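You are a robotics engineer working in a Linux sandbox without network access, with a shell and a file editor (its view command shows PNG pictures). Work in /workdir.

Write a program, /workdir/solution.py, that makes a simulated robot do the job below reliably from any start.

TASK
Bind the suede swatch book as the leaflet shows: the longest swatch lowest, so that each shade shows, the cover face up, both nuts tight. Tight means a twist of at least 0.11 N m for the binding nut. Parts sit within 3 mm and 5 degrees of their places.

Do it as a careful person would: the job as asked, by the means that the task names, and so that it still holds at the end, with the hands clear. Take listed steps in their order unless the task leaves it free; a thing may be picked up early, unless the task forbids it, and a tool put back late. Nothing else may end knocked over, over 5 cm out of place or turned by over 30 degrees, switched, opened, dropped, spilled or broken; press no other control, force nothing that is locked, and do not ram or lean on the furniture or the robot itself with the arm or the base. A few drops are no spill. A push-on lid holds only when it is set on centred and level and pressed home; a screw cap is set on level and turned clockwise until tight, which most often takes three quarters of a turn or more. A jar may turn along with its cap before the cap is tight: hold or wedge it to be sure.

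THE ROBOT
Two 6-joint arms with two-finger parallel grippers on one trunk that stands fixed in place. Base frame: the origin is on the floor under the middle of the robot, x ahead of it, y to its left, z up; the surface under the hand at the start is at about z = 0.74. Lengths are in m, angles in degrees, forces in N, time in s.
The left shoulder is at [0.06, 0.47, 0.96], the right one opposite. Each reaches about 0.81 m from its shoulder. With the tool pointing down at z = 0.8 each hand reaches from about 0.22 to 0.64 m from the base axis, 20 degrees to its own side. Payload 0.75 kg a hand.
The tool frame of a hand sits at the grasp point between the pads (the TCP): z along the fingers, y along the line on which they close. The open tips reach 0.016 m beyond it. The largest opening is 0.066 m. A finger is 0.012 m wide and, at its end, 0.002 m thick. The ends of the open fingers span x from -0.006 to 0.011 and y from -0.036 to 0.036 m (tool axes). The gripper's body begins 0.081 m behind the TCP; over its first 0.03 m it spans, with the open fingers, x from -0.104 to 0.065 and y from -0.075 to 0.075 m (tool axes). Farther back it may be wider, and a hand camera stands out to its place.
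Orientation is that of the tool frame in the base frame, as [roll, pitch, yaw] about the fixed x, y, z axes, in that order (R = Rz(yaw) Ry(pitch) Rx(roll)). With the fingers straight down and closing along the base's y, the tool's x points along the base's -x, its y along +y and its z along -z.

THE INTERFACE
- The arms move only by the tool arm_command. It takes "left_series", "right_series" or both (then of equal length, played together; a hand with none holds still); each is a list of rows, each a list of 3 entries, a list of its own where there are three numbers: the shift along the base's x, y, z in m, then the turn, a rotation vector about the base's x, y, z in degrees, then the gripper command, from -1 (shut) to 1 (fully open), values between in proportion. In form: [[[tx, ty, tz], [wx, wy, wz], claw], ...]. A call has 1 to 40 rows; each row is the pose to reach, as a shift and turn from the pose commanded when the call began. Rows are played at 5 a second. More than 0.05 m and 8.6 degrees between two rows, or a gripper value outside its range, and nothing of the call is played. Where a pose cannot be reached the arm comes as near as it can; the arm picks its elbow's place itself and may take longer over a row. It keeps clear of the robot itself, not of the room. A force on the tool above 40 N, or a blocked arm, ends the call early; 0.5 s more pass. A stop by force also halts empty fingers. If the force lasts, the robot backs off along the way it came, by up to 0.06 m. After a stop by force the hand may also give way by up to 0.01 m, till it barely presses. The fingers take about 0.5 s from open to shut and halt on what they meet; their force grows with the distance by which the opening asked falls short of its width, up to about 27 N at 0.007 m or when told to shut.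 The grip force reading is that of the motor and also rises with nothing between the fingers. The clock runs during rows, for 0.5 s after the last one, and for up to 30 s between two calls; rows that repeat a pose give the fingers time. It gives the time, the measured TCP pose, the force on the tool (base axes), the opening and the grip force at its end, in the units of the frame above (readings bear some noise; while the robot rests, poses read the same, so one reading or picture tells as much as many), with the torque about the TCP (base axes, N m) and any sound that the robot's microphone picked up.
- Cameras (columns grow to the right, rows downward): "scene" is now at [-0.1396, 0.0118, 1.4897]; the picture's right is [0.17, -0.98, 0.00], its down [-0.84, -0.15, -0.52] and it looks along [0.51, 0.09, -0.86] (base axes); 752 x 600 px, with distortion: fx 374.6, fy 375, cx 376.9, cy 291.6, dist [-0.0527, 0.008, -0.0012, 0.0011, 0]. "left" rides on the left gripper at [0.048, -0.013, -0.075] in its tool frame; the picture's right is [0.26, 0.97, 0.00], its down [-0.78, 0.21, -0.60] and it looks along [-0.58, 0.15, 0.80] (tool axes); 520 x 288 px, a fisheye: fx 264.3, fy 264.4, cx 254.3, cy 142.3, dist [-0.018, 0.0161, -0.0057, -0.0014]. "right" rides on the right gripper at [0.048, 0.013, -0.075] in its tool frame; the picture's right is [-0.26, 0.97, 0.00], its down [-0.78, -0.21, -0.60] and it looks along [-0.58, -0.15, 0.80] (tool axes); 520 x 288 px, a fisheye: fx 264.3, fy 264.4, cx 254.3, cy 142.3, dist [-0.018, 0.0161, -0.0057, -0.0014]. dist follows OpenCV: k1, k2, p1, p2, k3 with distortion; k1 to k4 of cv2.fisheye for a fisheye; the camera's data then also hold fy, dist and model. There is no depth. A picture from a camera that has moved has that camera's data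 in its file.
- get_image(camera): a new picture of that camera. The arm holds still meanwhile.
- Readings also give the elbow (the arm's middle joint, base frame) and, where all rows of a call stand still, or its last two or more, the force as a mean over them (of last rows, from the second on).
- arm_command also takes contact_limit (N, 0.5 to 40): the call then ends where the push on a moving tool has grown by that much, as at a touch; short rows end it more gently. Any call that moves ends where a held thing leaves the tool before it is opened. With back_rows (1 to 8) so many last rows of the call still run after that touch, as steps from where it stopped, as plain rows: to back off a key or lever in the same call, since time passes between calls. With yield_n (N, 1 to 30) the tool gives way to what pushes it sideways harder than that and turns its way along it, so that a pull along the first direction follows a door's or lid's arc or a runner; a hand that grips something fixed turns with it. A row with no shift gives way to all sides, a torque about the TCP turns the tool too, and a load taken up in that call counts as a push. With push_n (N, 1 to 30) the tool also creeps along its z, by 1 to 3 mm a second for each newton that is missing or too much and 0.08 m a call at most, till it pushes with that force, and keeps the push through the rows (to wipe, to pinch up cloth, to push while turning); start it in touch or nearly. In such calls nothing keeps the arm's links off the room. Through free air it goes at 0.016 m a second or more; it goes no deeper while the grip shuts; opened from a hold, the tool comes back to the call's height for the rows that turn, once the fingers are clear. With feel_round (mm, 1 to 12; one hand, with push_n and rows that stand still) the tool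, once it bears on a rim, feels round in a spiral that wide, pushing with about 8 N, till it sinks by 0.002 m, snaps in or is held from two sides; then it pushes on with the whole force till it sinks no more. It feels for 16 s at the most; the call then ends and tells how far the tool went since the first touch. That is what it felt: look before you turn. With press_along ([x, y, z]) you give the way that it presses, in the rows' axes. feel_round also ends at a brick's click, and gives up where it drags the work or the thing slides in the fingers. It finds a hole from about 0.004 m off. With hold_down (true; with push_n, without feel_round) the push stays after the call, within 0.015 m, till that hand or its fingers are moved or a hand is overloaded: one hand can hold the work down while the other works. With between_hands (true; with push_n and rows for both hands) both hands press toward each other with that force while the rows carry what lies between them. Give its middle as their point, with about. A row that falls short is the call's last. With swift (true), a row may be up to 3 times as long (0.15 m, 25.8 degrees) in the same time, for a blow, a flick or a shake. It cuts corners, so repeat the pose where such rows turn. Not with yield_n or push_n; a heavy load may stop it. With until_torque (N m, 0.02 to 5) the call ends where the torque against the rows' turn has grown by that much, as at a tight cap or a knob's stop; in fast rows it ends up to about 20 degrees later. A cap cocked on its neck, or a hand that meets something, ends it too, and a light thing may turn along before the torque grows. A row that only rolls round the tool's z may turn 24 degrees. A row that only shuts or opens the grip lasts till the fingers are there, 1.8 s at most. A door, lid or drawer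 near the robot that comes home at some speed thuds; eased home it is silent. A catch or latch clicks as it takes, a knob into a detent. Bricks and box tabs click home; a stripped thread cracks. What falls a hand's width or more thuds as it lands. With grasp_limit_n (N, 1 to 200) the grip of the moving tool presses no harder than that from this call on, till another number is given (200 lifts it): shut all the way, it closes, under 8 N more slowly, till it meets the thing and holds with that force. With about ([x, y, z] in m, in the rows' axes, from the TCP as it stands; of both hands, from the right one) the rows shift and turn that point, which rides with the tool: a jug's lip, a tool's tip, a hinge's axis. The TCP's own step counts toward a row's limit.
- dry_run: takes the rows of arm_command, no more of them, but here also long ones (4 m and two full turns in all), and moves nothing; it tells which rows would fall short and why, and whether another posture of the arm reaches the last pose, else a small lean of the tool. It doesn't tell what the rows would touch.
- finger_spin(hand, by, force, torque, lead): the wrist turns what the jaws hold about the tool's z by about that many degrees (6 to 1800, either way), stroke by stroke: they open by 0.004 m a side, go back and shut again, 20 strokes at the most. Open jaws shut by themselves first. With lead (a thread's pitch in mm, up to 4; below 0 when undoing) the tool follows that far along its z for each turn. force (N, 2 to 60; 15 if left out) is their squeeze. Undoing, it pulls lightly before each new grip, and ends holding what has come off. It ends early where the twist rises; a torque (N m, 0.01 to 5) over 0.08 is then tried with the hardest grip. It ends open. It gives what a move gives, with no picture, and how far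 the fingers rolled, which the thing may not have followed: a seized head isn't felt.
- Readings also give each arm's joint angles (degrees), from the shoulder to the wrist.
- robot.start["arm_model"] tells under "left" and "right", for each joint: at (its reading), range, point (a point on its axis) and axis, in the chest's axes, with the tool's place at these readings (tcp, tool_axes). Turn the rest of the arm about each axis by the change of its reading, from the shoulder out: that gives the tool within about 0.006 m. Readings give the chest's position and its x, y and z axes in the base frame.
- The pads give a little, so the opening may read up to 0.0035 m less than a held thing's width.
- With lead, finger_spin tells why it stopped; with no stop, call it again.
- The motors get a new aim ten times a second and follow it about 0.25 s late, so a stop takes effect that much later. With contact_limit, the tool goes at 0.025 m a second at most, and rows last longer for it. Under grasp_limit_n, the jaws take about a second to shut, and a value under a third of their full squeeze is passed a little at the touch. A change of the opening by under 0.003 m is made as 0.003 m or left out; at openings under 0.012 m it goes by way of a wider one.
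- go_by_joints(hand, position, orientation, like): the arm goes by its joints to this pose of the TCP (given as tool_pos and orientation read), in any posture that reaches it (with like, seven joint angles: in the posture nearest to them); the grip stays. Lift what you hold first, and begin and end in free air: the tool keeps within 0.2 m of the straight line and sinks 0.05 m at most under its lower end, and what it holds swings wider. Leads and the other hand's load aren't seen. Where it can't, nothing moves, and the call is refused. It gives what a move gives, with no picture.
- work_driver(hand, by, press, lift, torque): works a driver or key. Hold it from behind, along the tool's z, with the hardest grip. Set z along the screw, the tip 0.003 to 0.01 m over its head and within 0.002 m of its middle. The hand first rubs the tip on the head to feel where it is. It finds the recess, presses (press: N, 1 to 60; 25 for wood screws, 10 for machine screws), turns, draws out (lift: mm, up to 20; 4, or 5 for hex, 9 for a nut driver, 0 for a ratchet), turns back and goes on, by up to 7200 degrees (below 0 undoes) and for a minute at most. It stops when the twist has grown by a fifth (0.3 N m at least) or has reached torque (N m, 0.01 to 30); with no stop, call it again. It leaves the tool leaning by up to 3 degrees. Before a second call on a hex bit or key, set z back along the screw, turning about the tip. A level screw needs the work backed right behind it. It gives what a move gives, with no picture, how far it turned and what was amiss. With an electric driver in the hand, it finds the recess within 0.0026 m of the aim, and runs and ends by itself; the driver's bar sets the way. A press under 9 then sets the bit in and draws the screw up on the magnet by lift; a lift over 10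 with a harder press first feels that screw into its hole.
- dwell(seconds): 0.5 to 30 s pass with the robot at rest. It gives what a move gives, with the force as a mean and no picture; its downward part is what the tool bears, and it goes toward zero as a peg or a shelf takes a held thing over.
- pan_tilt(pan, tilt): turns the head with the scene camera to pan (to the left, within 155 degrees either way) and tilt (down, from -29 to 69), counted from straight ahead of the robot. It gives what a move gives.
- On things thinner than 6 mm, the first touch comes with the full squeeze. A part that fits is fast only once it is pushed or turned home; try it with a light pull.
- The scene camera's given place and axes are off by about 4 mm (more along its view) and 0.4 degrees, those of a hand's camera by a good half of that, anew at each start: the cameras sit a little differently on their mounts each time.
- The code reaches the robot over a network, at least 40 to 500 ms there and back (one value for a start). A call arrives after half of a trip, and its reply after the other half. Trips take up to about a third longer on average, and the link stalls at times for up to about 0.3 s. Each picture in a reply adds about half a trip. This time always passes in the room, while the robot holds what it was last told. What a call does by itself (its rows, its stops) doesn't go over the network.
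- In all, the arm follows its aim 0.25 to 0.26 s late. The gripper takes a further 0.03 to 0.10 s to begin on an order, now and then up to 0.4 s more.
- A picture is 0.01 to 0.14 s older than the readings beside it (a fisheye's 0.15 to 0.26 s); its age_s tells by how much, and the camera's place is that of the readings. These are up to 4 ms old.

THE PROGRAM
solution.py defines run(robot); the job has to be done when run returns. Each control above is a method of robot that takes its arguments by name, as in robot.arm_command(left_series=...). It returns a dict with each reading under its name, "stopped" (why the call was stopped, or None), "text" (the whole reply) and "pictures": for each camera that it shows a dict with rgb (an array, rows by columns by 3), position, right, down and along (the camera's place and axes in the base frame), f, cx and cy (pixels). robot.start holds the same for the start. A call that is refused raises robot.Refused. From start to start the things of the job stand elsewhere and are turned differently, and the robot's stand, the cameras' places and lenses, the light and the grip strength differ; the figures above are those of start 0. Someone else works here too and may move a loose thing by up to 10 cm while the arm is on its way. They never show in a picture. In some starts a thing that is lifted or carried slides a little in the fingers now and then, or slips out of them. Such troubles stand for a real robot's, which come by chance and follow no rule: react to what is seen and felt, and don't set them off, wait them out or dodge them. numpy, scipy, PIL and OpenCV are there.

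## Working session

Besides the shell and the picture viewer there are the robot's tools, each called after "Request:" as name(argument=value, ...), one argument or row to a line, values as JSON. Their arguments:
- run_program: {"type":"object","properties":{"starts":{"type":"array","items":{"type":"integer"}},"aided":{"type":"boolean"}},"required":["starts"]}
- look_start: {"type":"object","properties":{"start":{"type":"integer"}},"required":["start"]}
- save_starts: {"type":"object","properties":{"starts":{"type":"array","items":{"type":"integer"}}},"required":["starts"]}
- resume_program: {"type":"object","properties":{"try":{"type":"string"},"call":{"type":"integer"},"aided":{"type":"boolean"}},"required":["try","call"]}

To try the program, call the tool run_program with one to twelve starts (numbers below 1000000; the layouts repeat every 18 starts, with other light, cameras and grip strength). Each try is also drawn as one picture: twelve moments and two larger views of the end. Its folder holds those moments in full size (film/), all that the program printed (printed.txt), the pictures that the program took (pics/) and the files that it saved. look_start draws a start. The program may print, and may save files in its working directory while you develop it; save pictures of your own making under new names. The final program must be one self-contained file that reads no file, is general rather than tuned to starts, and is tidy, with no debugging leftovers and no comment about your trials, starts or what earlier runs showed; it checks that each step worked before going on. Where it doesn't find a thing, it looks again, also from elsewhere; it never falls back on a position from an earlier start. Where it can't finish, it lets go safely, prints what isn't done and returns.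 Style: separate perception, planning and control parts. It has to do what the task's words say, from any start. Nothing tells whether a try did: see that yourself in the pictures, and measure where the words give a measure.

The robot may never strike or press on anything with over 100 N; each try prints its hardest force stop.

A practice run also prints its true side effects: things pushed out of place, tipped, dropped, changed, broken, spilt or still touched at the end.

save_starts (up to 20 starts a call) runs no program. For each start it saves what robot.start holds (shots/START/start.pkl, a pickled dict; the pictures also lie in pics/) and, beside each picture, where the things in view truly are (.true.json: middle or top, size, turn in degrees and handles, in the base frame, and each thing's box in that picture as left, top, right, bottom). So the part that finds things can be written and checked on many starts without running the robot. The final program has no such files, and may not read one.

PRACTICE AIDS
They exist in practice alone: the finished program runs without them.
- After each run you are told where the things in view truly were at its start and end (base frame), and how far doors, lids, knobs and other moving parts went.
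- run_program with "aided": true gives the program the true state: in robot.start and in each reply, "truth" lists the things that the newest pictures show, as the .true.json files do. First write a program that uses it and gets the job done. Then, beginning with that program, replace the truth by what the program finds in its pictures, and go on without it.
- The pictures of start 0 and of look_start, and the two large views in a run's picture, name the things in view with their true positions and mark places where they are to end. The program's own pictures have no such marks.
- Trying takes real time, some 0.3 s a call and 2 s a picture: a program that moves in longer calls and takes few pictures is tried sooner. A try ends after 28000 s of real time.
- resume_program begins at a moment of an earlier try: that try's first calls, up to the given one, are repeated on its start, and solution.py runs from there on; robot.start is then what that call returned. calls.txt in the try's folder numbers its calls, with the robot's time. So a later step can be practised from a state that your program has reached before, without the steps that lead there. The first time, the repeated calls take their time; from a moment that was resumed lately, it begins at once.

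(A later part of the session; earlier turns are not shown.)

```bash
cd /workdir; cat src/i_plan_nuts.py src/k_arm.py
```

```text
# ======================================================================================
# Planning: the nuts, and a place for the book at which all of the job can be done
# ======================================================================================

UPRIGHT = np.diag([1.0, -1, -1])         # the axes of a hand that points straight down


def upright_cost(arm, places):
    """The cost of a hand that points straight down at the given places, whichever way it's rolled."""
    outward = np.arctan2(*(places - arm.kin.shoulder)[..., 1::-1].T).T
    return np.minimum(*(posture_cost(arm, pose(about(2, outward + yaw) @ UPRIGHT, places)) for yaw in (0, np.pi)))


def at_roll(arm, frame, point, roll):
    """The frame turned about its z so that the hand which brings point there has the given roll."""
    frames = frame @ pose(about(2, np.arange(180) * np.pi / 90))
    return frames[np.argmin(np.abs(arm.calibration.joints(frames @ inverse(point))[:, 5] - roll))]


def swept_points(arm, tip):
    """Rolls of an upright hand over a post's tip, and points of that hand and its forearm for each."""
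    tools = tip @ pose(about(2, np.arange(36) * np.pi / 18) @ UPRIGHT, (0, 0, 0.012))
    rolls = arm.calibration.joints(tools)[:, 5]
    order = [index for index in np.argsort(rolls) if abs(rolls[index]) <= STROKE / 2]
    forearm = apply(forearm_frame(arm, tools[order[0]]),
                    lattice_of([-0.035, 0.035], [-0.035, 0.035], np.linspace(0, arm.kin.fore, 8)))
    return rolls[order], np.array([np.vstack([apply(tools[index], BODY), forearm]) for index in order])


def free_stroke(blocks, rolls, points):
    """The first and the last roll of the longest clockwise stroke that keeps clear of the blocks."""
    room = np.minimum(clearance(blocks, points), clearance(blocks, points + [0, 0, 0.03]))
    edges = np.flatnonzero(np.diff(np.concatenate([[0], room > 0.015, [0]]))).reshape(-1, 2)
    low, high = max(edges, key=lambda run: run[1] - run[0], default=(0, 1))
    return rolls[high - 1], rolls[low]


def holding_poses():
    """Poses, in the book's frame, of shut fingers on a swatch's tail, and how little each is liked."""
    yaw, lean, cant = lattice_of(np.arange(16) * np.pi / 8, np.radians([-35, -20, 0, 20, 30]), np.radians([-30, 0, 30])).T
    z = top_of(SWATCHES[1]) + 0.005 * np.abs(np.sin(lean))
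    return hand_pose(SWATCHES[1].tail - 0.006, 0, z, yaw, lean, cant), (lean / 0.7) ** 2 + (cant / 0.5) ** 2


def best_hold(bench, arms, post):
    """The cheapest way for one arm to hold the book down while the other turns a nut on a post."""
    poses, liking = holding_poses()
    tools, best = bench.book @ poses, SimpleNamespace(cost=np.inf)
    crowding = crowding_cost(bench.blocks(book=False) + bench.book_blocks()[:1], tools, 0)
    for turner, holder in (arms, arms[::-1]):
        costs = (liking + crowding + 0.5 * posture_cost(holder, tools)
                 + 3 * upright_cost(turner, bench.post_tip(post)[None, :3, 3] + [0, 0, 0.015]))
        if costs.min() == np.inf:
            continue
        rolls, points = swept_points(turner, bench.post_tip(post))
        for index in np.argsort(costs):
            if costs[index] >= best.cost:
                break
            blocks = arm_blocks(holder, tools[index])
            first, last = free_stroke(bench.tall_blocks() + blocks, rolls, points)
            cost = costs[index] + over(last - first, -STROKE, 1.5) + over(last - first, -2.3, 0.15)
            if cost < best.cost:
                best = SimpleNamespace(cost=cost, turner=turner, holder=holder, pose=poses[index], blocks=blocks,
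                                       first=first, last=last)
    return best


def nut_grasps(lean):
    """Grasps of a nut from all round, in its frame. An upright hand has the nut close to its own axis."""
    yaw, off = np.arange(24) * np.pi / 12, 0 if lean else 0.003
    return hand_pose(off * np.cos(yaw), off * np.sin(yaw), 0.002 + 0.005 * abs(np.sin(lean)), yaw, lean)


def nut_viewpoint(tool):
    """A hand that leans toward its camera has to back off from a grasp to see what it's going to take."""
    return tool @ shift(z=-0.09) if tool[2, 0] < -0.1 else tool


def best_nut_grasp(bench, arm, nut, lean=0.0, without=None):
    """The cheapest (cost, grasp) of a nut that stands on the mat."""
    grasps = nut_grasps(lean)
    cost = (0.5 * posture_cost(arm, nut @ grasps) + (lean / 0.5) ** 2 + over(-lean, 0.2, 0.2)
            + crowding_cost(bench.blocks(nut if without is None else without), nut @ grasps, NUT.width + SPARE))
    if bench.holder:
        cost += np.max([crowding_cost(bench.holder, shift(z=height) @ nut @ grasps, NUT.width + SPARE)
                        for height in (0.02, 0.04, 0.06, 0.08)], 0) * 3
    return cost.min(), grasps[np.argmin(cost)]


def free_places(bench, nut):
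    """Places on the mat where a nut could stand with room round it."""
    places = lattice_of(np.arange(0.28, 0.56, 0.015), np.arange(-0.2, 0.42, 0.015), [MAT_Z])
    return places[bench.on_table(places) & (clearance(bench.blocks(nut), places[:, None] + [0, 0, 0.003]) > 0.03)]


def nut_spots(bench, hold, nut):
    """Free frames on the mat from which the turning arm can take a nut while the book is held, with their costs."""
    places = free_places(bench, nut)
    places = places[np.isfinite(upright_cost(hold.turner, places + [0, 0, 0.02]))]
    held = bench.with_holder(hold.blocks)
    spots = [(best_nut_grasp(held, hold.turner, shift(*place), without=nut)[0], shift(*place)) for place in places]
    return sorted(spots, key=lambda spot: spot[0])


def best_nut_staging(bench, arms, hold, nut):
    """The cheapest (cost, arm, grasp, goal) that brings a nut within reach of the turning arm."""
    best, spots = (np.inf, None, None, None), nut_spots(bench, hold, nut)
    for arm in arms:
        for lean in np.radians([0, 15, 30, -20, -40]):
            taking, grasp = best_nut_grasp(bench, arm, nut, lean)
            for again, spot in spots:
                cost = taking + again + np.linalg.norm((spot - nut)[:2, 3]) / 0.15
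                if cost < best[0] and np.isfinite(posture_cost(arm, spot @ nut_grasps(lean))).any():
                    placing, last = best_nut_grasp(bench, arm, spot, lean, without=nut)
                    if cost + placing < best[0]:
                        best = cost + placing, arm, grasp, spot @ last @ inverse(grasp)
    return best


def best_set_down(bench, arms, arm):
    """A frame in which an arm can get rid of what it holds, so that it can be taken afresh; or None."""
    part, frame = arm.held
    if part is NUT:
        goals = (pose(position=free_places(bench, None))[:, None] @ pose(about(2, np.arange(12) * np.pi / 6))).reshape(-1, 4, 4)
    else:
        goals = free_frames(bench, part, book=part is not BOARD)[0]
        goals = np.array(list(goals) + ([] if part is BOARD else free_stands(bench, part))).reshape(-1, 4, 4)
    tools = goals @ inverse(frame)
    costs = posture_cost(arm, tools) + np.linalg.norm((goals - bench.book)[:, :2, 3], axis=1) / 0.15
    if part not in (NUT, BOARD):
        costs += 3 * (goals[:, 2, 3] < part.rest)
    near = np.argsort(costs)[:400]
    costs = costs[near] + crowding_cost(bench.blocks(book=part is not BOARD), tools[near], part.width + SPARE)
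    ranked = [(costs[index], goals[near[index]]) for index in np.argsort(costs)[:12] if np.isfinite(costs[index])]
    if part not in (NUT, BOARD):
        ranked = [(cost + min(best_binding(bench, arms, part, goal)[0], 15), goal) for cost, goal in ranked]
    return min(ranked, key=lambda option: option[0], default=(0, None))[1]


def book_costs(bench, arms, books):
    """How awkward the rest of the job would be with the book in each of the given frames."""
    total = np.zeros(len(books))
    for part, frame in bench.loose.items():
        grasps, liking = flat_grasps(part, [0] if part is PLATE else [-0.012, min(part.middle, 0.04)], [0])
        cheapest = np.full(len(books), 14.0)
        for arm in arms:
            ends = [frame, part.reversed(frame)] if part is PLATE else [frame]
            taking = liking + 0.5 * np.min([posture_cost(arm, end @ grasps) for end in ends], 0)
            able = taking < 10
            if able.any():
                placing = posture_cost(arm, seat_of(books, part)[:, None] @ grasps[able])
                cheapest = np.minimum(cheapest, (taking[able] + placing).min(1))
        total += cheapest
    poses, liking = holding_poses()
    away = poses[:, 0, 2] < -0.45
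    holding = [(liking[away] + 0.5 * posture_cost(arm, books[:, None] @ poses[away])).min(1) for arm in arms]
    for x in HOLE_X:
        tips = (books @ shift(x, 0, POST_HEIGHT + 0.015))[:, :3, 3]
        pairs = [3 * upright_cost(turner, tips) + hold for turner, hold in zip(arms, holding[::-1])]
        total += np.minimum(np.minimum(*pairs), 90)
    return total


def better_place_for_board(bench, arms):
    """(arm, grasp, goal) for a move of the bare board that is worth its trouble, or None."""
    board = bench.book @ shift(z=BOARD.thick)
    frames, room = free_frames(bench, BOARD, book=False)
    books = frames @ shift(z=-BOARD.thick)
    moves = np.linalg.norm((books - bench.book)[:, :2, 3], axis=1) / 0.1 + np.abs(wrap(yaw_of(books) - yaw_of(board))) / 2
    costs = book_costs(bench, arms, books) + moves + over(-room, -0.025, 0.01)
    staying = book_costs(bench, arms, bench.book[None])[0]
    for index in np.argsort(costs)[:12]:
        if costs[index] + 8 < staying:
            cost, arm, grasp = best_transfer(bench, arms, BOARD, board, frames[index], book=False)
            if cost < 11:
                return arm, grasp, frames[index]
    return None


# ======================================================================================
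# Control: one arm
# ======================================================================================

class Setback(Exception):
    """A step didn't work out, but the job may go on after a fresh look."""


class Arm:
    """Moves one arm in the world frame, allowing for the sag and the friction of its joints."""

    OPENING = 0.066
    FINE = [1, 3, 4, 5]      # shoulder and wrist: the joints that make short moves well
    STIFFNESS = np.array([43, 265, 227, 10, 37, 10.4])       # N m for each radian that a joint trails its aim

    def __init__(self, robot, side, lattice):
        self.robot, self.side, self.lattice = robot, side, lattice
        start = robot.start
        self.kin = Kinematics(start['arm_model'][side], np.array(start['chest position']))
        self.read(start)
        self.calibration = Calibration(self.kin, inverse(self.kin.forward(self.joints)) @ self._picture().pose)
        self.extra_sag, self.extra_play = np.zeros(6), np.zeros(6)
        self.aim = self.joints + self._lag(self.joints, 0)
        self.aim_known = False
        self.claw = 1.0
        self.held = None         # or a thing and its frame in the tool's
        self.last_view = None
        self.shunned = []        # postures in which something went wrong
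        self.partner = None      # the other arm

    # ---- state

    def read(self, reply):
        self.reply = reply
        joints = self.kin.from_readings(reply[self.side + '_joint angles'])
        read = pose(Rotation.from_euler('xyz', reply[self.side + '_orientation'], degrees=True).as_matrix(),
                    reply[self.side + '_tool_pos'])
        self.joints = self._refined(joints, read, np.eye(4))
        self.width = reply[self.side + '_grip_width']
        self.force = np.array(reply[self.side + '_wrist_force'])
        self.torque = np.array(reply[self.side + '_wrist_torque'])

    def _refined(self, joints, read, mount):
        model = self.kin.forward(joints) @ mount
        weighted = self.kin.jacobian(joints, model[:3, 3]).T * np.repeat([50.0, 1.0], 3)
        normal = weighted @ self.kin.jacobian(joints, model[:3, 3]) + 0.5 * np.eye(6)
        return joints + np.linalg.solve(normal, weighted @ gap(read, model))

    @property
    def tool(self):
        return self.calibration.tool(self.joints)

    def grips(self, part):
        return self.claw == -1 and abs(self.width - part.width) < 0.005

    def _lag(self, joints, heading):
        """How far the aim has to lie beyond joints that move the given ways (-1, 0 or 1)."""
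        tool, _, points = self.kin.chain(joints)
        lever = -self.kin.jacobian(joints, (tool[:3, 3] + points[3]) / 2)[2]
        sag = np.array([0.02, 0.31, -0.46, 0, -0.04, 0]) - np.array([0, 3.17, 0, 5.25, 3.46, 0]) * lever
        play = np.array([0.33, 0.11, 0.36, 0.11, 0.03, 0.26]) + np.array([0, 1.25, 0, 1.34, 1.28, 0]) * np.abs(lever)
        return np.radians(sag + play * heading) + self.extra_sag + self.extra_play * heading

    # ---- commands

    def _lose_aims(self):
        """A move that is cut short leaves both arms aiming at about where they are."""
        for arm in (self, self.partner):
            arm.read(self.reply)
            arm.aim, arm.aim_known = arm.joints + arm._lag(arm.joints, 0), False

    def _play(self, aims, **options):
        """Plays joint aims as rows of the tool."""
        for first in range(0, len(aims), 40):
            origin = self.kin.forward(self.aim)
            steps = [gap(self.kin.forward(aim), origin) for aim in aims[first:first + 40]]
            rows = [[step[:3].tolist(), np.degrees(step[3:]).tolist(), self.claw] for step in steps]
            try:
                self.read(self.robot.arm_command(**{self.side + '_series': rows}, **options))
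            except self.robot.Refused as refusal:
                raise Setback('a move of the %s arm was refused: %s' % (self.side, refusal))
            self.aim = aims[first:first + 40][-1]
            trouble = self.reply['stopped'] or next((key for key in self.reply if 'out of reach' in key), None)
            if trouble:
                self._lose_aims()
                raise Setback('the %s arm did not finish its move: %s' % (self.side, trouble))

    def jump(self, joints):
        """Goes through free air by an absolute command, after which the aim is known exactly; if the robot will."""
        aim = joints + self._lag(joints, 0)
        tool = self.kin.forward(aim)
        orientation = Rotation.from_matrix(tool[:3, :3]).as_euler('xyz', degrees=True)
        try:
            self.read(self.robot.go_by_joints(hand=self.side, position=tool[:3, 3].tolist(),
                                              orientation=orientation.tolist(), like=self.kin.to_readings(aim)))
        except self.robot.Refused:
            return
        self.aim, self.aim_known = aim, True
        if self.reply['stopped']:
            self._lose_aims()

    def follow(self, path, learn=False, **options):
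        """Takes the joints through the readings in path, one a row."""
        before, aims, last = self.joints, [], self.joints
        for joints in path:
            heading = np.clip((joints - last) / np.radians(0.03), -1, 1)
            aims.append(joints + self._lag(joints, heading))
            last = joints
        self._play(aims + aims[-1:], **options)
        if learn:
            slid = (np.abs(heading) == 1) & ((self.joints - before) * heading > np.radians(0.1))
            surprise = slid * np.clip(path[-1] - self.joints, -0.006, 0.006)
            self.extra_sag += 0.15 * surprise
            self.extra_play += 0.15 * surprise * heading

    def _spaced(self, at, step, angle):
        """Joints at(s) for s up to 1, close enough for rows of the given length and turn."""
        tools = [self.kin.forward(at(s)) for s in np.linspace(0, 1, 13)]
        moves = np.array([gap(b, a) for a, b in zip(tools, tools[1:])])
        count = 12 * max(np.linalg.norm(moves[:, :3], axis=1).max() / step,
                         np.linalg.norm(moves[:, 3:], axis=1).max() / np.radians(angle))
        count = int(np.ceil(max(count, 2)))
        return [at((i + 1) / count) for i in range(count)]

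    def line(self, target, step=0.012, **options):
        """Moves the tool along a straight line."""
        start = self.tool
        way = gap(target, start)
        path = self._spaced(lambda s: self.calibration.joints(nudged(start, way * s)), step, 3)
        if np.abs(np.diff([self.joints] + path, axis=0)).max() > 0.5 or self.kin.margin(path[-1]) < -0.1:
            raise Setback('the %s arm cannot go straight there' % self.side)
        self.follow(path, **options)

    def sweep(self, way, step=0.03):
        """Moves briskly along a way that is given by evenly spaced joints."""
        marks = np.linspace(0, 1, len(way))
        self.follow(self._spaced(lambda s: np.array([np.interp(s, marks, joint) for joint in way.T]), step, 6))

    def glide(self, target, point, step=0.0015, learn=True):
        """Brings point, a frame that rides on the tool, to the target's place and yaw; its tilt is left free."""
        joints, calibration = self.joints.copy(), self.calibration
        start = self.tool @ point
        way = gap(target, start)
        count = max(3, int(np.ceil(np.linalg.norm(way[:3]) / step)))
        path = []
        for row in range(1, count + 1):
            goal = nudged(start, way * row / count)
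            for _ in range(2):
                slopes = calibration.jacobian(joints, point)[np.ix_([0, 1, 2, 5], self.FINE)]
                joints[self.FINE] += np.linalg.solve(slopes, gap(goal, calibration.tool(joints) @ point)[[0, 1, 2, 5]])
            path.append(joints.copy())
        self.follow(path, learn)

    def jaws(self, width, force=None):
        self.claw = float(np.clip(2 * width / self.OPENING - 1, -1, 1))
        options = {} if force is None else {'grasp_limit_n': force}
        self._play([self.aim] * 2, **options)

    def relax(self):
        """Takes the load off the joints, so that the hand stays put when it lets go."""
        self._play([self.joints + self._lag(self.joints, 0)] * 2)

    def bear_down(self, force):
        """Presses the fingertips straight down on what they touch."""
        lever = -self.kin.jacobian(self.joints, apply(self.kin.forward(self.joints), TIP))[2]
        rest = self.joints + self._lag(self.joints, 0)
        self._play([rest + share * force * lever / self.STIFFNESS for share in (0.3, 0.6, 1, 1)])

    def roll(self, angle, point=None):
        """Turns the last joint; below zero, that is clockwise for a hand that points down.

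        If point, a frame that rides on the tool, is given, the shoulder and the wrist keep it in its place.
        """
        count = int(np.ceil(abs(angle) / np.radians(18 if point is None else 6)))
        aims, steadying = [self.aim], self.FINE[:3]
        for _ in range(count):
            aim = aims[-1] + [0, 0, 0, 0, 0, angle / count]
            if point is not None:
                before, after = ((self.kin.forward(joints) @ point)[:3, 3] for joints in (aims[-1], aim))
                aim[steadying] += np.linalg.solve(self.kin.jacobian(aim, after)[:3, steadying], before - after)
            aims.append(aim)
        self._play(aims[1:] + aims[-1:])

    def wiggle(self, angle):
        """Rolls the hand to and fro."""
        self._play([self.aim + [0, 0, 0, 0, 0, way * angle] for way in (1, 1, -1, -1, 1, 1, -1, -1, 0, 0)])

    @property
    def twist(self):
        """The clockwise torque of the last joint, with its own friction."""
        return self.torque[2]

    # ---- sight

    def _picture(self):
        return View(self.robot.get_image(camera=self.side)['pictures'][self.side])

    def look(self):
        """A picture from the hand, placed in the world frame; a fix on the grid improves the calibration."""
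        view = self._picture()
        self.joints = self._refined(self.joints, view.pose, self.calibration.read_mount)
        view.pose = self.calibration.camera(self.joints)
        hide_fingers(view, self.tool, self.width)
        if self.held:
            hide_load(view, self.held[0], self.tool @ self.held[1])
        found = grid_fix(view, loose=len(self.calibration.fixes) < 3)
        camera = found and self.lattice.place(*found, view.pose, self.calibration)
        if camera is not None:
            self.calibration.add(self.joints, camera, found[1])
            view.pose, view.fixed = self.calibration.camera(self.joints), True
        self.last_view = view
        return view

    def measure_mount(self, views):
        """Finds where the camera sits on the hand from the outline of the open fingers."""
        calibration, outline = self.calibration, fingers_outline(self.width)
        views = [copy.copy(view) for view in views]
        for view in views:
            view.pose, view.hidden = calibration.read_mount, 0 * view.hidden
        guess = likeliest(views[-1:], lambda eye: outline, np.eye(4), steps_within(0.009, 0.006, 0.0105, pitch=0.0015), 3)
        fit = Fit(views, lambda eye: outline, guess, [0.005] * 3 + [0.002] * 3)
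        if min(fit.support(0), fit.support(2)) < 0.5:
            return False
        calibration.mean[6:9] = gap(inverse(fit.frame) @ calibration.read_mount, calibration.read_mount)[:3]
        calibration.spread[6:9] = 0.0004
        return True
```

```bash
cd /workdir; cat src/m_hands.py src/n_flats.py src/o_nuts.py
```

```text
# ======================================================================================
# Control: getting about, looking round, and what is done with any part
# ======================================================================================

EDGE_GRIP, FIRM_GRIP, HARDEST_GRIP = 14, 25, 200         # N
HEAD_VIEWS = (10, 52), (-10, 50), (30, 50)               # pan and tilt


def needed(found, what):
    if found is None:
        raise Setback(what)
    return found


def raised(tool, height=CARRY_Z):
    return shift(z=max(0.0, height - apply(tool, TIP)[2])) @ tool


class Hands:
    """Both arms at the bench. One works at a time, while the other waits out of the way."""

    def __init__(self, robot):
        self.robot, self.bench = robot, Bench()
        lattice = Lattice()
        self.arms = [Arm(robot, side, lattice) for side in ('left', 'right')]
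        self.head_error = np.eye(4)
        self.working = self.holding = None
        for arm, partner in (self.arms, self.arms[::-1]):
            arm.partner = partner
        for arm in self.arms:
            arm.jump(arm.kin.solve(self._rest_pose(arm)))

    # ---- getting about

    @staticmethod
    def _rest_pose(arm):
        return hand_pose(*(arm.kin.shoulder + [0.18, 0, 0.075]), np.pi)

    def rise(self, arm):
        """Straight up to where the hand can travel."""
        goal = raised(arm.tool)
        if goal[2, 3] > arm.tool[2, 3] + 0.006:
            arm.line(goal, 0.008)
        if not arm.aim_known:
            arm.jump(arm.joints)

    def _park_working(self):
        if self.working:
            self.travel(self.working, self._rest_pose(self.working))
            self.working = None

    def park(self):
        """Takes both arms out of the way, the one that holds the book last."""
        self._park_working()
        if self.holding:
            self.working, self.holding, self.bench.holder = self.holding, None, []
            self.working.relax()
            self._park_working()

    def travel(self, arm, tool):
        if self.working is not arm:
            self._park_working()
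            self.working = arm
        self.rise(arm)
        arm.sweep(needed(best_way(self.bench, arm, raised(tool)), 'there is no way for the %s arm' % arm.side))

    def lower(self, arm, target, point, heights):
        """Lets a frame that rides on the tool down onto the target by stages; gives what it still lacks."""
        for height in heights:
            arm.glide(shift(z=height) @ target, point)
        return gap(shift(z=heights[-1]) @ target, arm.tool @ point)

    # ---- looking round

    def calibrate(self, arm):
        """Looks at the mat's grid in several postures, and at the fingers, to learn the arm's errors."""
        side = np.sign(arm.kin.shoulder[1])
        middle, views, mounted = 0.075 + 0.095 * side, [], False
        for across in (0.0, 0.06 * side, 0.12 * side):
            for x, z, yaw, lean in ((0.36, 0.865, 180, 0), (0.4, 0.845, -90, 25), (0.4, 0.845, 90, -10), (0.36, 0.845, 180, -15)):
                self.travel(arm, hand_pose(x, middle + across, z, np.radians(yaw * side), np.radians(lean)))
                views.append(arm.look())
                mounted = mounted or (len(views) >= 3 and arm.measure_mount(views[-3:]))
                if mounted and len(arm.calibration.fixes) >= 4:
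                    return
        raise Setback('the %s arm could not be calibrated' % arm.side)

    def surveys(self):
        """Wide pictures of the bench, one after another: by the head, then by each hand from above."""
        self.park()
        for pan, tilt in HEAD_VIEWS:
            self.robot.pan_tilt(pan=pan, tilt=tilt)
            view = View(self.robot.get_image(camera='scene')['pictures']['scene'])
            view.pose = self.head_error @ view.pose
            yield Survey(view, self.bench.leaflet)
        for arm in self.arms:
            for across in (0.25, 0.45):
                y = arm.kin.shoulder[1] - across * np.sign(arm.kin.shoulder[1])
                self.travel(arm, hand_pose(0.36, y, 0.97, np.pi))
                yield Survey(arm.look(), self.bench.leaflet)

    def close_views(self, place):
        """Two pictures of a place by an open hand, from unlike sides."""
        arm, tools = best_viewpoints(self.bench, self.arms, place)
        arm.jaws(Arm.OPENING)
        views = []
        for tool in tools:
            self.travel(arm, tool)
            views.append(arm.look())
        return views

    def sight_book(self, views, reach):
        bench = self.bench
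        book = find_book(views, bench.top, bench.book, reach, bench.bare_posts)
        bench.book = needed(book, 'the book is not where it was')

    # ---- what a hand holds

    def check_held(self, arm, guess=None):
        """Sees how the thing lies in the fingers by now."""
        part, frame = arm.held
        view, guess = arm.look(), arm.tool @ frame if guess is None else guess
        if not arm.grips(part):
            raise Setback('the %s is not in the hand' % part.name)
        guess = shift(*-apply(inverse(arm.tool), guess[:3, 3])[1] * arm.tool[:3, 1]) @ guess
        frame = find_nut(view, guess, 0.003) if part is NUT else find_held(view, part, guess)
        arm.held = part, inverse(arm.tool) @ needed(frame, 'the %s is askew in the hand' % part.name)
        return arm.held[1]

    def grasp(self, arm, part, frame, force):
        """Shuts the fingers on a thing that lies between them, makes sure of it and lifts it clear."""
        arm.held = part, inverse(arm.tool) @ frame
        arm.jaws(0, force)
        try:
            self.check_held(arm, frame)
        except Setback:
            self.let_go(arm, part)
            raise
        arm.line(shift(z=0.012) @ arm.tool, 0.003)

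    def let_go(self, arm, part):
        arm.relax()
        arm.jaws(part.width + SPARE)
        arm.held = None

    def loosen(self):
        """Opens the working hand, unless it carries something."""
        arm = self.working
        if arm and not (arm.held and arm.grips(arm.held[0])):
            if arm.held and arm.held[0] in self.bench.unbound:
                self.bench.note(arm.held[0], levelled(arm.tool @ arm.held[1], arm.held[0].rest))
            arm.held = None
            arm.relax()
            arm.jaws(max(arm.width, NUT.width + SPARE))

    def lay_down(self, arm, goal):
        """Sets the thing in the hand down in the given frame."""
        part, frame = arm.held
        self.travel(arm, goal @ inverse(frame))
        arm.line(shift(z=0.018) @ goal @ inverse(frame), 0.006)
        try:
            frame = self.check_held(arm)
        except Setback:
            if not arm.grips(part):
                raise
        lowest = apply(goal @ inverse(frame), finger_points(arm.width))[:, 2].min()
        self.lower(arm, shift(z=max(0.0, MAT_Z - lowest)) @ goal, frame, (0.008, 0.003, 0))
        self.let_go(arm, part)
        self.bench.note(part, goal)
        self.rise(arm)


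# ======================================================================================
# Control: flat parts
# ======================================================================================

PAST_THREADS = 0.0125        # so far below the posts' tips, a part can no longer catch where their threads end


class FlatWork:
    def __init__(self, hands):
        self.hands, self.bench = hands, hands.bench

    def take(self, arm, part, frame, grasp):
        tip = shift(*apply(grasp, TIP))
        arm.jaws(part.width + SPARE)
        self.hands.travel(arm, frame @ grasp)
        frame = needed(find_flat(arm.look(), part, frame, 0.018), 'the %s is not where it was' % part.name)
        for _ in range(3):
            arm.line(shift(z=0.018) @ frame @ grasp, 0.006)
            frame = needed(find_flat(arm.look(), part, frame, 0), 'the %s has moved' % part.name)
            miss = self.hands.lower(arm, frame @ tip, inverse(grasp) @ tip, (0.009, 0.004, 0))
            if np.linalg.norm(miss[:2]) < 0.003 and -0.0015 < miss[2] < 0.002:
                break
        else:
            raise Setback('the fingers do not get down beside the %s' % part.name)
        self.hands.grasp(arm, part, frame, EDGE_GRIP)
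        self.bench.loose.pop(part, None)

    def _off_tips(self, arm):
        """Where the lower rims of the held part's holes are, as seen from the posts' tips."""
        part, frame = arm.held
        holes = apply(inverse(self.bench.book) @ arm.tool @ frame, lattice_of(HOLE_X, [0], [-part.thick]))
        return holes - lattice_of(HOLE_X, [0], [POST_HEIGHT])

    def _work_down(self, arm, depth, along=0.0):
        """Takes the held part so far down the posts, wiggling it where it catches; says whether it got there."""
        def lacking():
            return self._off_tips(arm)[:, 2] + depth
        part, frame = arm.held
        arm.glide(self.bench.book @ shift(along, 0, POST_HEIGHT + part.thick - depth), frame, 0.002, learn=False)
        for angle in (2, 3):
            if lacking().mean() > 0.002:
                arm.wiggle(np.radians(angle))
        self.hands.check_held(arm)
        return lacking().mean() < 0.003 and lacking().max() < max(0.003, depth / 3)

    def _enter_posts(self, arm):
        """Lowers the part in the hand onto the posts; says whether they have gone into its holes."""
        part, frame = arm.held
        tips = self.bench.book @ shift(z=POST_HEIGHT + part.thick)
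        arm.line(shift(z=0.02) @ tips @ inverse(frame), 0.008)
        frame = self.hands.check_held(arm)
        for attempt in range(5):
            if attempt or tilt_of(arm.tool @ frame) > np.radians(2):
                arm.line(shift(z=0.02) @ tips @ inverse(frame), 0.005)
            self.hands.lower(arm, tips, frame, (0.011, 0.006, 0.003))
            if np.linalg.norm(self._off_tips(arm)[:, :2], axis=1).max() < 0.001 + 0.0001 * attempt:
                break
        return self._work_down(arm, 0.0055)

    def _slide_down(self, arm):
        """Takes a part that is on the posts as far down as the fingers can follow; says whether it got there."""
        part, frame = arm.held
        overhang = -min(0.0, apply(inverse(frame), finger_points(arm.width))[:, 2].min() + part.thick)
        depth = POST_HEIGHT - top_of(part) + part.thick - overhang - 0.0005
        if part is not PLATE:        # the fingers can pass beside the pile
            depth = max(depth, PAST_THREADS)
        stages = (PAST_THREADS, depth) if depth > PAST_THREADS + 0.004 else (depth,)
        return all(any(self._work_down(arm, stage, along) for along in (0, -0.0015, 0.0015)) for stage in stages)

    def put_on_posts(self, arm):
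        bench, (part, _) = self.bench, arm.held
        for _ in range(4):
            over_posts = bench.book @ shift(z=POST_HEIGHT + part.thick) @ inverse(arm.held[1])
            self.hands.travel(arm, side_viewpoint(bench, arm, over_posts))
            self.hands.sight_book([arm.look()], 0.012)
            if self._enter_posts(arm) and self._slide_down(arm):
                break
        else:
            raise Setback('the %s does not go onto the posts' % part.name)
        self.hands.let_go(arm, part)
        bench.loose[part] = bench.book @ shift(z=top_of(part))
        self.hands.rise(arm)
        view = arm.look()
        book = find_book([view], part, bench.book, 0.008)
        if book is None or not lies_in_book(view, part, book):
            raise Setback('the %s is not seen in the book' % part.name)
        bench.add_to_book(part, book)


# ======================================================================================
# Control: nuts
# ======================================================================================

PITCH = 0.001
NUT_SEAT = top_of(PLATE) + 0.0007        # the height in the book at which a nut begins to clamp
ENOUGH_TWIST, AMPLE_TWIST = 0.17, 0.24   # N m; the 0.11 asked for, with margins for the errors of the reading
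RUNNING_GRIP = pose(UPRIGHT, (0, 0, 0.0195))             # a nut in the tool's frame: on the wrist's axis,
WRENCHING_GRIP = pose(UPRIGHT, (0.0045, 0, 0.0178))      # or deep in the middle of the pads


class NutWork:
    def __init__(self, hands):
        self.hands, self.bench = hands, hands.bench

    def hold_book(self, hold):
        """Presses shut fingers on the swatches' tails, so that the book can't turn along with a nut."""
        arm, tool, tip = hold.holder, self.bench.book @ hold.pose, shift(*TIP)
        arm.jaws(0, FIRM_GRIP)
        self.hands.travel(arm, tool)
        arm.line(shift(z=0.02) @ tool, 0.006)
        arm.look()
        self.hands.lower(arm, tool @ tip, tip, (0.01, 0.004, 0))
        arm.bear_down(10)
        self.hands.working, self.hands.holding = None, arm
        self.bench.holder = arm_blocks(arm, arm.tool)
        self._check_hold(hold, arm.reply)

    def _check_hold(self, hold, reply):
        hold.holder.read(reply)
        miss = apply(self.bench.book @ hold.pose, TIP) - apply(hold.holder.tool, TIP)
        if np.linalg.norm(miss[:2]) > 0.015 or not -0.004 < miss[2] < 0.008:
            raise Setback('the %s hand does not rest on the book' % hold.holder.side)

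    def take(self, arm, nut, grasp):
        arm.jaws(NUT.width + SPARE)
        self.hands.travel(arm, nut_viewpoint(nut @ grasp))
        frame = needed(find_nut(arm.look(), nut, 0.018), 'the nut is not where it was')
        for _ in range(4):
            arm.line(shift(z=0.018) @ frame @ grasp, 0.006)
            frame = needed(find_nut(arm.look(), frame, 0), 'the nut has moved')
            miss = self.hands.lower(arm, frame, inverse(grasp), (0.009, 0.004, 0))
            along, across = np.abs(miss[:3] @ arm.tool[:3, :2])
            if along < 0.0015 and across < 0.003 and abs(miss[2]) < 0.002:
                break
        else:
            raise Setback('the fingers do not get down beside the nut')
        arm.relax()
        self.hands.grasp(arm, NUT, frame, FIRM_GRIP)
        self.bench.nuts = [other for other in self.bench.nuts if other is not nut]

    def _enter_post(self, hold, post):
        """Lowers the nut in the hand onto a post; says whether that has gone into its bore."""
        arm = hold.turner
        tip = at_roll(arm, self.bench.post_tip(post), arm.held[1], hold.first)
        for attempt in range(5):
            arm.line(shift(z=0.02) @ tip @ inverse(arm.held[1]), 0.006)
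            nut = self.hands.check_held(arm) if attempt == 0 else arm.held[1]
            if np.linalg.norm(self.hands.lower(arm, tip, nut, (0.011, 0.006, 0.002))[:2]) < 0.0008 + 0.0001 * attempt:
                break
        arm.glide(shift(z=-0.003) @ tip, nut, learn=False)
        return (arm.tool @ nut)[2, 3] < tip[2, 3] - 0.0013

    def start_on_post(self, hold, post):
        """Sets the nut in the hand on a post and gives it its first stroke."""
        arm, bench = hold.turner, self.bench
        for _ in range(5):
            over_post = at_roll(arm, bench.post_tip(post), arm.held[1], hold.first) @ inverse(arm.held[1])
            self.hands.travel(arm, side_viewpoint(bench, arm, over_post))
            self.hands.sight_book([arm.look()], 0.016)
            if self._enter_post(hold, post):
                break
        else:
            raise Setback('the nut does not go onto the post')
        bench.capped[post], arm.held = POST_HEIGHT - 0.0025, None
        arm.bear_down(7)
        arm.roll(hold.last - arm.aim[5])
        self.hands.let_go(arm, NUT)

    def return_to_post(self, hold, post):
        """Brings the open hand over a nut that is on its post already."""
        arm = hold.turner
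        arm.jaws(NUT.width + SPARE)
        tool = at_roll(arm, self.bench.post_tip(post), RUNNING_GRIP, hold.first) @ inverse(RUNNING_GRIP)
        self.hands.travel(arm, tool)
        self.hands.sight_book([arm.look()], 0.016)

    def _wind_back(self, hold, post, nut):
        """Lifts the open hand, rolls it back for a new stroke, and sees on the way how far the nut has got."""
        arm, views = hold.turner, []
        arm.line(shift(z=0.008) @ at_roll(arm, nut, RUNNING_GRIP, arm.joints[5]) @ inverse(RUNNING_GRIP), 0.003)
        for roll in (max(hold.last, hold.first - np.pi), hold.first):
            arm.roll(roll - arm.aim[5])
            views.append(arm.look())
        self.hands.sight_book(views, 0.008)
        self._check_hold(hold, arm.reply)
        nut = needed(find_nut_on_post(views, self.bench.post_tip(post)), 'the nut is not seen on its post')
        self.bench.capped[post] = nut[2, 3] - MAT_Z
        return nut

    @staticmethod
    def _grip(arm, nut, point, force):
        goal = nut @ pose(about(2, yaw_of(arm.tool @ point)))
        arm.glide(shift(z=0.003) @ goal, point)
        for _ in range(5):
            arm.glide(goal, point, learn=False)
            if np.abs(gap(goal, arm.tool @ point)[:3]).max() < 0.001:
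                break
        arm.relax()
        arm.jaws(0, force)
        if not arm.grips(NUT):
            raise Setback('the fingers have missed the nut')

    def _wrench(self, hold, nut, idle):
        """One stroke with the hardest grip, in short steps. Gives the greatest twist that two steps running had."""
        arm, twists, peak, strained = hold.turner, [0.0], 0.0, 0
        for _ in range(3):
            arm.roll(np.radians(-3))
            idle.append(arm.twist)
        self._grip(arm, nut, WRENCHING_GRIP, HARDEST_GRIP)
        while arm.aim[5] > hold.last and strained < 18:
            arm.roll(np.radians(-5 if strained or twists[-1] > 0.05 else -10), WRENCHING_GRIP)
            twists.append(arm.twist - np.median(idle))
            peak = max(peak, np.mean(twists[-2:]))
            strained += peak > 0.09
            slipping = peak >= ENOUGH_TWIST and np.mean(twists[-2:]) < peak - 0.05
            if peak >= AMPLE_TWIST or slipping:
                break
        return peak

    def tighten(self, hold, post):
        """Runs the nut on a post down until it's seen on its seat and has taken ample twist, or enough twice."""
        arm, idle, twists = hold.turner, [], [0.0, 0.0]
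        advance = PITCH * (hold.first - hold.last) / (2 * np.pi)
        nut = shift(*(self.bench.book @ shift(HOLE_X[post], 0, self.bench.capped[post]))[:3, 3])
        for _ in range(int(0.011 / advance)):
            nut = self._wind_back(hold, post, nut)
            left = self.bench.capped[post] - NUT_SEAT
            if left < 0.0015 and (twists[-1] >= AMPLE_TWIST or min(twists[-2:]) >= ENOUGH_TWIST):
                return
            if left > advance + 0.0005:
                self._grip(arm, nut, RUNNING_GRIP, FIRM_GRIP)
                arm.bear_down(7 if left > 0.004 else 3)
                arm.roll(hold.last - arm.aim[5])
            else:
                twists.append(self._wrench(hold, nut, idle))
            self.hands.let_go(arm, NUT)
        raise Setback('the nut does not get tight')
```

```bash
cd /workdir; cat src/p_job.py; cat dev/hook.py; cat dev/sm.py
```

```text
# ======================================================================================
# The job
# ======================================================================================

ROUGHLY = 0.016              # how far off a wide picture may place a thing


class Job:
    SETBACKS_A_STEP = 6

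    def __init__(self, robot):
        self.hands = Hands(robot)
        self.bench, self.arms = self.hands.bench, self.hands.arms
        self.flats, self.nuts = FlatWork(self.hands), NutWork(self.hands)
        self.ready = False
        self.tight = set()

    # ---- knowing where things are

    def _find_flat(self, survey, part):
        """A loose part in a wide picture. One that has left its place lies on the mat, unless it's over a stand."""
        known = self.bench.loose.get(part)
        frame, merit = survey.flat(part, part.rest + part.thick if known is None else known[2, 3])
        if frame is None or part not in self.bench.stands:
            return frame, merit
        if known is not None and part.apart(frame, known) < ROUGHLY:
            return known, merit
        return survey.flat(part, self.bench.floor_under(part, frame) + part.thick)

    def _take_stock(self, thorough=False):
        """Finds everything that is still to go into the book; gives the book's frame too, if it's seen.

        The hands join in the search if the head finds nothing plausible or, in a thorough one, nothing sure.
        """
        bench = self.bench
        book, nuts, loose = Sighting(), Sighting(), {part: Sighting() for part in bench.unbound}
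        for count, survey in enumerate(self.hands.surveys(), 1):
            bench.leaflet = survey.leaflet
            book.improve(survey.book, bench.top)
            nuts.improve(survey.nuts, len(bench.bare_posts), bench.book if book.place is None else book.place)
            for part, sighting in loose.items():
                sighting.improve(self._find_flat, survey, part)
            least = min(sighting.merit for sighting in (book, nuts, *loose.values()))
            if least > (SURE if thorough or count < len(HEAD_VIEWS) else PLAUSIBLE):
                break
        bench.nuts = nuts.best or []
        for part, sighting in loose.items():
            if sighting.place is not None:
                bench.loose[part] = sighting.place
                bench.stands.setdefault(part, stand_under(part, sighting.place))
        return book.place

    def _examine(self, part):
        """Takes a close look at a loose part, which may lie aslant, or be in the book after all."""
        bench = self.bench
        views = self.hands.close_views(apply(bench.loose[part], [part.middle, 0, 0]))
        frame = find_astray([Survey(view, bench.leaflet) for view in views], part, bench.loose[part])
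        if frame is not None:
            bench.loose[part] = frame
            near = part.apart(frame, bench.book @ shift(z=top_of(part))) < ROUGHLY
            book = find_book(views, part, bench.book, 0.012) if near else None
            if book is not None and part.apart(frame, book @ shift(z=top_of(part))) < 0.003:
                bench.add_to_book(part, book)

    def _look_at_book(self, guess):
        """Sees just where the book is, and which of its posts have nuts on; says whether it was found."""
        bench, closed = self.bench, self.bench.top is PLATE
        views = self.hands.close_views(apply(guess, [0.02, 0, 0]))
        book = find_book(views, bench.top, guess, 0.03, () if closed else (0, 1))
        if book is not None:
            bench.book = book
        if book is not None and closed:
            nuts = {post: find_nut_on_post(views, bench.post_tip(post)) for post in (0, 1) if post not in self.tight}
            bench.capped = {post: NUT_SEAT for post in self.tight}
            bench.capped.update({post: nut[2, 3] - MAT_Z for post, nut in nuts.items() if nut is not None})
        return book is not None

    def _get_ready(self):
        """Finds everything, and learns the errors of the arms and of the head."""
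        bench, hands = self.bench, self.hands
        bench.book = from_head = needed(self._take_stock(), 'the back board is not to be seen')
        for arm in self.arms[::-1]:
            hands.calibrate(arm)
        if not self._look_at_book(from_head):
            raise Setback('the back board is not where it seemed to be')
        error = (bench.book - from_head) @ [BOARD.middle, 0, 0, 1]
        hands.head_error = shift(*error[:2])
        bench.shift_all_but_book(hands.head_error)
        self.ready = True

    def _start_afresh(self, thorough):
        """After a setback: frees the hands and finds out how things stand now."""
        bench = self.bench
        self._empty_hands()
        seen = self._take_stock(thorough)
        if bench.unbound and bench.unbound[0] in bench.loose:
            self._examine(bench.unbound[0])
        if seen is None or BOARD.apart(seen, bench.book) < ROUGHLY or not self._look_at_book(seen):
            self._look_at_book(bench.book)

    def _empty_hands(self):
        self.hands.loosen()
        for arm in self.arms:
            if arm.held:
                self.hands.lay_down(arm, needed(best_set_down(self.bench, self.arms, arm), 'there is no free place'))

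    # ---- the steps

    def _place_board(self):
        move = better_place_for_board(self.bench, self.arms)
        if move:
            arm, grasp, goal = move
            self.flats.take(arm, BOARD, self.bench.book @ shift(z=BOARD.thick), grasp)
            self.hands.lay_down(arm, goal)

    def _bind(self, part):
        bench = self.bench
        if bench.top is part:
            return
        if bench.top is BOARD:
            self._place_board()
        frame = needed(bench.loose.get(part), 'the %s is not to be seen' % part.name)
        cost, arm, grasp, frame = best_binding(bench, self.arms, part, frame)
        move = best_staging(bench, self.arms, part, frame) if cost > 15 else None
        if move:
            self.flats.take(move[0], part, frame, move[1])
            self.hands.lay_down(move[0], move[2])
            cost, arm, grasp, frame = best_binding(bench, self.arms, part, move[2])
        if cost > HOPELESS:
            raise Setback('the %s is out of reach' % part.name)
        self.flats.take(arm, part, frame, grasp)
        self.flats.put_on_posts(arm)

    def _nut_for(self, hold):
        """A nut that the turning arm can take while the book is held; one that is out of its reach is fetched."""
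        bench = self.bench
        if not bench.nuts:
            raise Setback('there is no nut to be seen')
        costs = [best_nut_grasp(bench.with_holder(hold.blocks), hold.turner, nut)[0] for nut in bench.nuts]
        if min(costs) > 6:
            moves = [(*best_nut_staging(bench, self.arms, hold, nut), nut) for nut in bench.nuts]
            cost, arm, grasp, goal, nut = min(moves, key=lambda move: move[0])
            if cost < min(min(costs), HOPELESS):
                self.nuts.take(arm, nut, grasp)
                self.hands.lay_down(arm, goal)
                return bench.nuts[-1]
        if min(costs) > HOPELESS:
            raise Setback('the nuts are out of reach')
        return bench.nuts[np.argmin(costs)]

    def _fasten(self, post):
        bench = self.bench
        if post in self.tight:
            return
        hold = best_hold(bench, self.arms, post)
        if hold.cost == np.inf:
            raise Setback('the book is out of reach')
        if post in bench.capped:
            self.nuts.hold_book(hold)
            self.nuts.return_to_post(hold, post)
        else:
            nut = self._nut_for(hold)
            self.nuts.hold_book(hold)
            self.nuts.take(hold.turner, nut, best_nut_grasp(bench, hold.turner, nut)[1])
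            self.nuts.start_on_post(hold, post)
        self.nuts.tighten(hold, post)
        self.tight.add(post)
        self.hands.park()

    # ---- seeing it through

    def _persist(self, step, *arguments):
        """Tries a step until it works, shunning the postures in which it went wrong; says whether it did."""
        for arm in self.arms:
            arm.shunned = []
        for attempt in range(self.SETBACKS_A_STEP):
            try:
                if attempt and self.ready:
                    self._start_afresh(thorough=attempt > 2)
                step(*arguments)
                return True
            except Setback as setback:
                print('Setback: %s.' % setback)
                if self.hands.working:
                    self.hands.working.shunned.append(self.hands.working.joints)
        return False

    def _stand_down(self):
        self._empty_hands()
        self.hands.park()

    def left_undone(self):
        return (['the %s is not in the book' % part.name for part in self.bench.unbound]
                + ['the nut on post %d is not tight' % (post + 1) for post in (0, 1) if post not in self.tight])

    def do(self):
        steps = [(self._get_ready,)] + [(self._bind, part) for part in PILE[1:]] + [(self._fasten, post) for post in (0, 1)]
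        for step in steps:
            if not self._persist(*step):
                break
        self.ready = False
        self._persist(self._stand_down)


def run(robot):
    job = Job(robot)
    job.do()
    undone = job.left_undone()
    print('Not done: %s.' % '; '.join(undone) if undone else 'The book is bound and both nuts are tight.')

import pickle,time as _time,traceback
LOG=[]; NV=[0]
np.set_printoptions(precision=1,suppress=True,linewidth=220,floatmode='fixed')
def show(F): return np.array([*(F[:3,3]*1000),*np.degrees(turn_of(F[:3,:3]@about(2,-yaw_of(F))))[:2],np.degrees(yaw_of(F))])
def sg(g): return np.array([*(g[:3]*1000),*np.degrees(g[3:])])
TRACE=[]
def tr(*a): TRACE.append(' '.join(str(x) for x in a))
_look=Arm.look
def look(self,*a,**k):
    v=_look(self,*a,**k); v.n=NV[0]; NV[0]+=1
    LOG.append(('view',self.side,{x:y for x,y in v.__dict__.items() if x!='smooth'},self.tool,self.width,self.reply['time']))
    if not v.fixed: tr('  view',v.n,'not fixed')
    return v
Arm.look=look
def save(): pickle.dump(LOG,open('log.pkl','wb')); open('trace.txt','w').write('\n'.join(TRACE)+'\n')
LASTFIT=[None]
_sup=supported
def supported(fit,*d): LASTFIT[0]=fit; return _sup(fit,*d)
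def _wrapfind(name):
    f=globals()[name]
    def g(view,*a):
        r=f(view,*a); guess=[x for x in a if isinstance(x,np.ndarray)][0]; fit=LASTFIT[0]
        view=view[-1] if isinstance(view,list) else view; view=getattr(view,'view',view); LOG.append(('find',name,view.n,[getattr(x,'name',x) for x in a],r))
        tr('  %s v%d %s'%(name,view.n,getattr(a[0],'name','')),'NONE' if r is None else show(inverse(guess)@r),' '.join('%.2f'%fit.support(k) for k in range(6)))
        return r
    globals()[name]=g
for _n in ('find_flat','find_held','find_book','find_nut','find_nut_on_post','find_astray'): _wrapfind(_n)
_lib=lies_in_book
def lies_in_book(view,part,book):
    r=_lib(view,part,book); f=LASTFIT[0]; tr('  lies_in_book',r,show(inverse(book@shift(z=top_of(part)))@f.frame),'%.2f'%f.support(0,1)); return r
_wig=Arm.wiggle
def wiggle(self,a): _wig(self,a); tr('    wiggle F',self.force)
Arm.wiggle=wiggle
_glide=Arm.glide
def glide(self,target,point,*a,**k):
    _glide(self,target,point,*a,**k); tr('    glide z%.1f'%((target[2,3]-MAT_Z)*1000),show(inverse(target)@self.tool@point),'F',self.force)
Arm.glide=glide
def _wrapm(cls,name):
    f=getattr(cls,name)
    def g(self,*a,**k):
        arm=[x for x in a if isinstance(x,Arm)]
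        tr(name,*[getattr(x,'name',None) or x.side for x in a if isinstance(x,(Arm,Flat))],*(['t=%.0f'%arm[0].reply['time'],'stretch %.3f'%arm[0].kin.stretch(arm[0].joints)] if arm else []))
        try: r=f(self,*a,**k)
        except Exception as e: tr(' !',name,repr(e)); raise
        if r is not None: tr(' ->',name,r)
        return r
    setattr(cls,name,g)
for _c,_ns in ((Hands,('lay_down','calibrate')),(FlatWork,('take','_enter_posts','put_on_posts','_work_down')),(NutWork,('hold_book','take','_enter_post','start_on_post','_wrench','tighten'))):
    for _n in _ns: _wrapm(_c,_n)
def tru(reply): return [int(t['yaw']) for t in reply.get('truth') or [] if ('nut' in t['name'] and t['centre'][2]>.76) or 'plate'==t['name'][-5:]] or ''
_roll=Arm.roll
def roll(self,angle,point=None):
    _roll(self,angle,point); tr('    roll %.0f to %.0f Tz %.2f Fz %.0f w %.1f'%(np.degrees(angle),np.degrees(self.joints[5]),self.twist,self.force[2],self.width*1000),'g%.0f'%self.reply[self.side+'_finger_force'],tru(self.reply),*[v for k,v in self.reply.items() if 'sound' in k])
Arm.roll=roll
_wb=NutWork._wind_back
def _wind_back(self,hold,post,nut):
    r=_wb(self,hold,post,nut); tr('  left %.1f'%((self.bench.capped[post]-NUT_SEAT)*1000),'off post',(r[:2,3]-self.bench.post_tip(post)[:2,3])*1000,'holder',(apply(hold.holder.tool,TIP)-apply(self.bench.book@hold.pose,TIP))*1000); return r
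NutWork._wind_back=_wind_back
def dump(job,path):
    r=job.hands.robot; job.hands.robot=None; keep=[a.reply for a in job.arms]
    st={'arms':[{k:(v.__dict__ if k in('calibration','lattice') else v) for k,v in a.__dict__.items() if k not in('robot','kin','reply','held','last_view','partner')} for a in job.arms]}
    job.hands.robot=r
    for a,d in zip(job.arms,st['arms']): d['held']=a.held and ((PILE+[NUT]).index(a.held[0]),a.held[1])
    for a in st['arms']: a['calibration']={k:v for k,v in a['calibration'].items() if k!='kinematics'}
    b=job.bench; st.update(kin=[a.kin.__dict__ for a in job.arms],book=b.book,leaflet=b.leaflet,top=PILE.index(b.top),loose={PILE.index(p):f for p,f in b.loose.items()},nuts=b.nuts,capped=b.capped,
        stands={PILE.index(p):[x.__dict__ for x in s] for p,s in b.stands.items()},head=job.hands.head_error,ready=job.ready,tight=job.tight,holding=job.hands.holding and job.hands.holding.side,working=job.hands.working and job.hands.working.side)
    pickle.dump(st,open(path,'wb'))
def restore(robot,st):
    def mk(cls,d): o=cls.__new__(cls); o.__dict__.update(d); return o
    lat=mk(Lattice,st['arms'][0]['lattice']); arms=[]
    for d,k in zip(st['arms'],st['kin']):
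        kin=mk(Kinematics,dict({'mirror':np.ones(6)},**k)); a=mk(Arm,dict({'shunned':[]},**d)); a.robot,a.kin,a.lattice,a.held=robot,kin,lat,None; a.calibration=mk(Calibration,dict(d['calibration'],kinematics=kin)); a.reply={'time':0}; a.held=d.get('held') and ((PILE+[NUT])[d['held'][0]],d['held'][1]); arms.append(a)
    arms[0].partner,arms[1].partner=arms[::-1]
    b=Bench(); b.capped=st.get('capped',{}); b.book,b.leaflet,b.top,b.nuts=st['book'],st['leaflet'],PILE[st['top']],st['nuts']; b.loose={PILE[i]:f for i,f in st['loose'].items()}; b.stands={PILE[i]:[mk(Block,x) for x in s] for i,s in st['stands'].items()}
    h=mk(Hands,dict(robot=robot,bench=b,holding={'left':arms[0],'right':arms[1],None:None}[st.get('holding')],arms=arms,head_error=st['head'],working={'left':arms[0],'right':arms[1],None:None}[st['working']]))
    return mk(Job,dict(hands=h,bench=b,arms=arms,ready=st.get('ready',True),tight=st.get('tight',set()),flats=FlatWork(h),nuts=NutWork(h)))

JOB=[None]
def things(reply,names=None): return '; '.join('%s %d %d %d y%d t%d'%(t['name'].split()[0] if 'nut' not in t['name'] else 'nut',*[1000*c for c in t['centre']],t['yaw'],t.get('tilt',0)) for t in reply.get('truth') or [] if 'rack' not in t['name'] and 'rest' not in t['name'] and 'leaflet' not in t['name'])
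_persist=Job._persist
def persist(self,step,*a):
    JOB[0]=self; name=step.__name__+''.join(str(getattr(x,'name',x)).split()[0] for x in a); t=max(x.reply['time'] for x in self.arms)
    tr('=====',name,'t=%.1f'%t)
    if self.bench.book is not None and self.ready: dump(self,'st%s.pkl'%name)
    return _persist(self,step,*a)
Job._persist=persist
_afresh=Job._start_afresh
def afresh(self,**k):
    t=max(x.reply['time'] for x in self.arms); print('  at t=%.1f'%t); tr('##### afresh t=%.1f'%t,things(max((x.reply for x in self.arms),key=lambda r:r['time']))); dump(self,'af%d.pkl'%t)
    return _afresh(self,**k)
Job._start_afresh=afresh
_stock=Job._take_stock
def stock(self,*a):
    r=_stock(self,*a); b=self.bench; tr('stock book',None if r is None else show(r)[[0,1,5]],*['%s %s'%(p.name.split()[0],show(f@shift(p.middle))[[0,1,2,5]]) for p,f in b.loose.items()],'nuts',*[n[:2,3]*1000 for n in b.nuts]); return r
Job._take_stock=stock
_imp=Sighting.improve
def improve(self,search,*a):
    m=self.merit; _imp(self,search,*a)
    if m<SURE: TRACE[-1]+=' %s %.2f'%(next((x.name.split()[0] for x in a if isinstance(x,Flat)),'nuts'),self.merit)
Sighting.improve=improve
_sinit=Survey.__init__
def sinit(self,view,*a):
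    if not hasattr(view,'n'): view.n=NV[0]; NV[0]+=1; LOG.append(('view','scene',{x:y for x,y in view.__dict__.items() if x!='smooth'},None,0,0))
    tr('  survey v%d'%view.n); _sinit(self,view,*a)
Survey.__init__=sinit
_Sinit=Setback.__init__
def Sinit(self,*a): _Sinit(self,*a); tr('  SETBACK',*a)
Setback.__init__=Sinit
_run=run
def run(robot):
    try: _run(robot)
    except Exception: print(traceback.format_exc()[-700:])
    finally: save()
import sys,glob,re
for f in sorted(glob.glob('/workdir/runs/%s*/trace.txt'%sys.argv[1]),key=lambda s:(s.split('/')[-2][:3],int(re.findall(r'start(\d+)',s)[0]))):
    L=open(f).read().split('\n'); step=''; out=[]
    for l in L:
        if l.startswith('====='): step=l.split()[1][1:].replace('bind','')
        if 'SETBACK' in l: out.append('[%s: %s]'%(step,l.split('SETBACK')[1].strip()[:60]))
        if l.startswith('lay_down'): out.append('lay:'+step)
        if l.startswith(' -> _wrench'): out.append('w%.2f'%float(l.split()[-1]))
        if re.match(r' -> _enter_posts? False',l): out.append('x:'+step[:7])
    g=re.findall(r' g([1-9]\d)',' '.join(L))
    print(f.split('/')[-2],'g'+(max(g) if g else '?'),*out)
```

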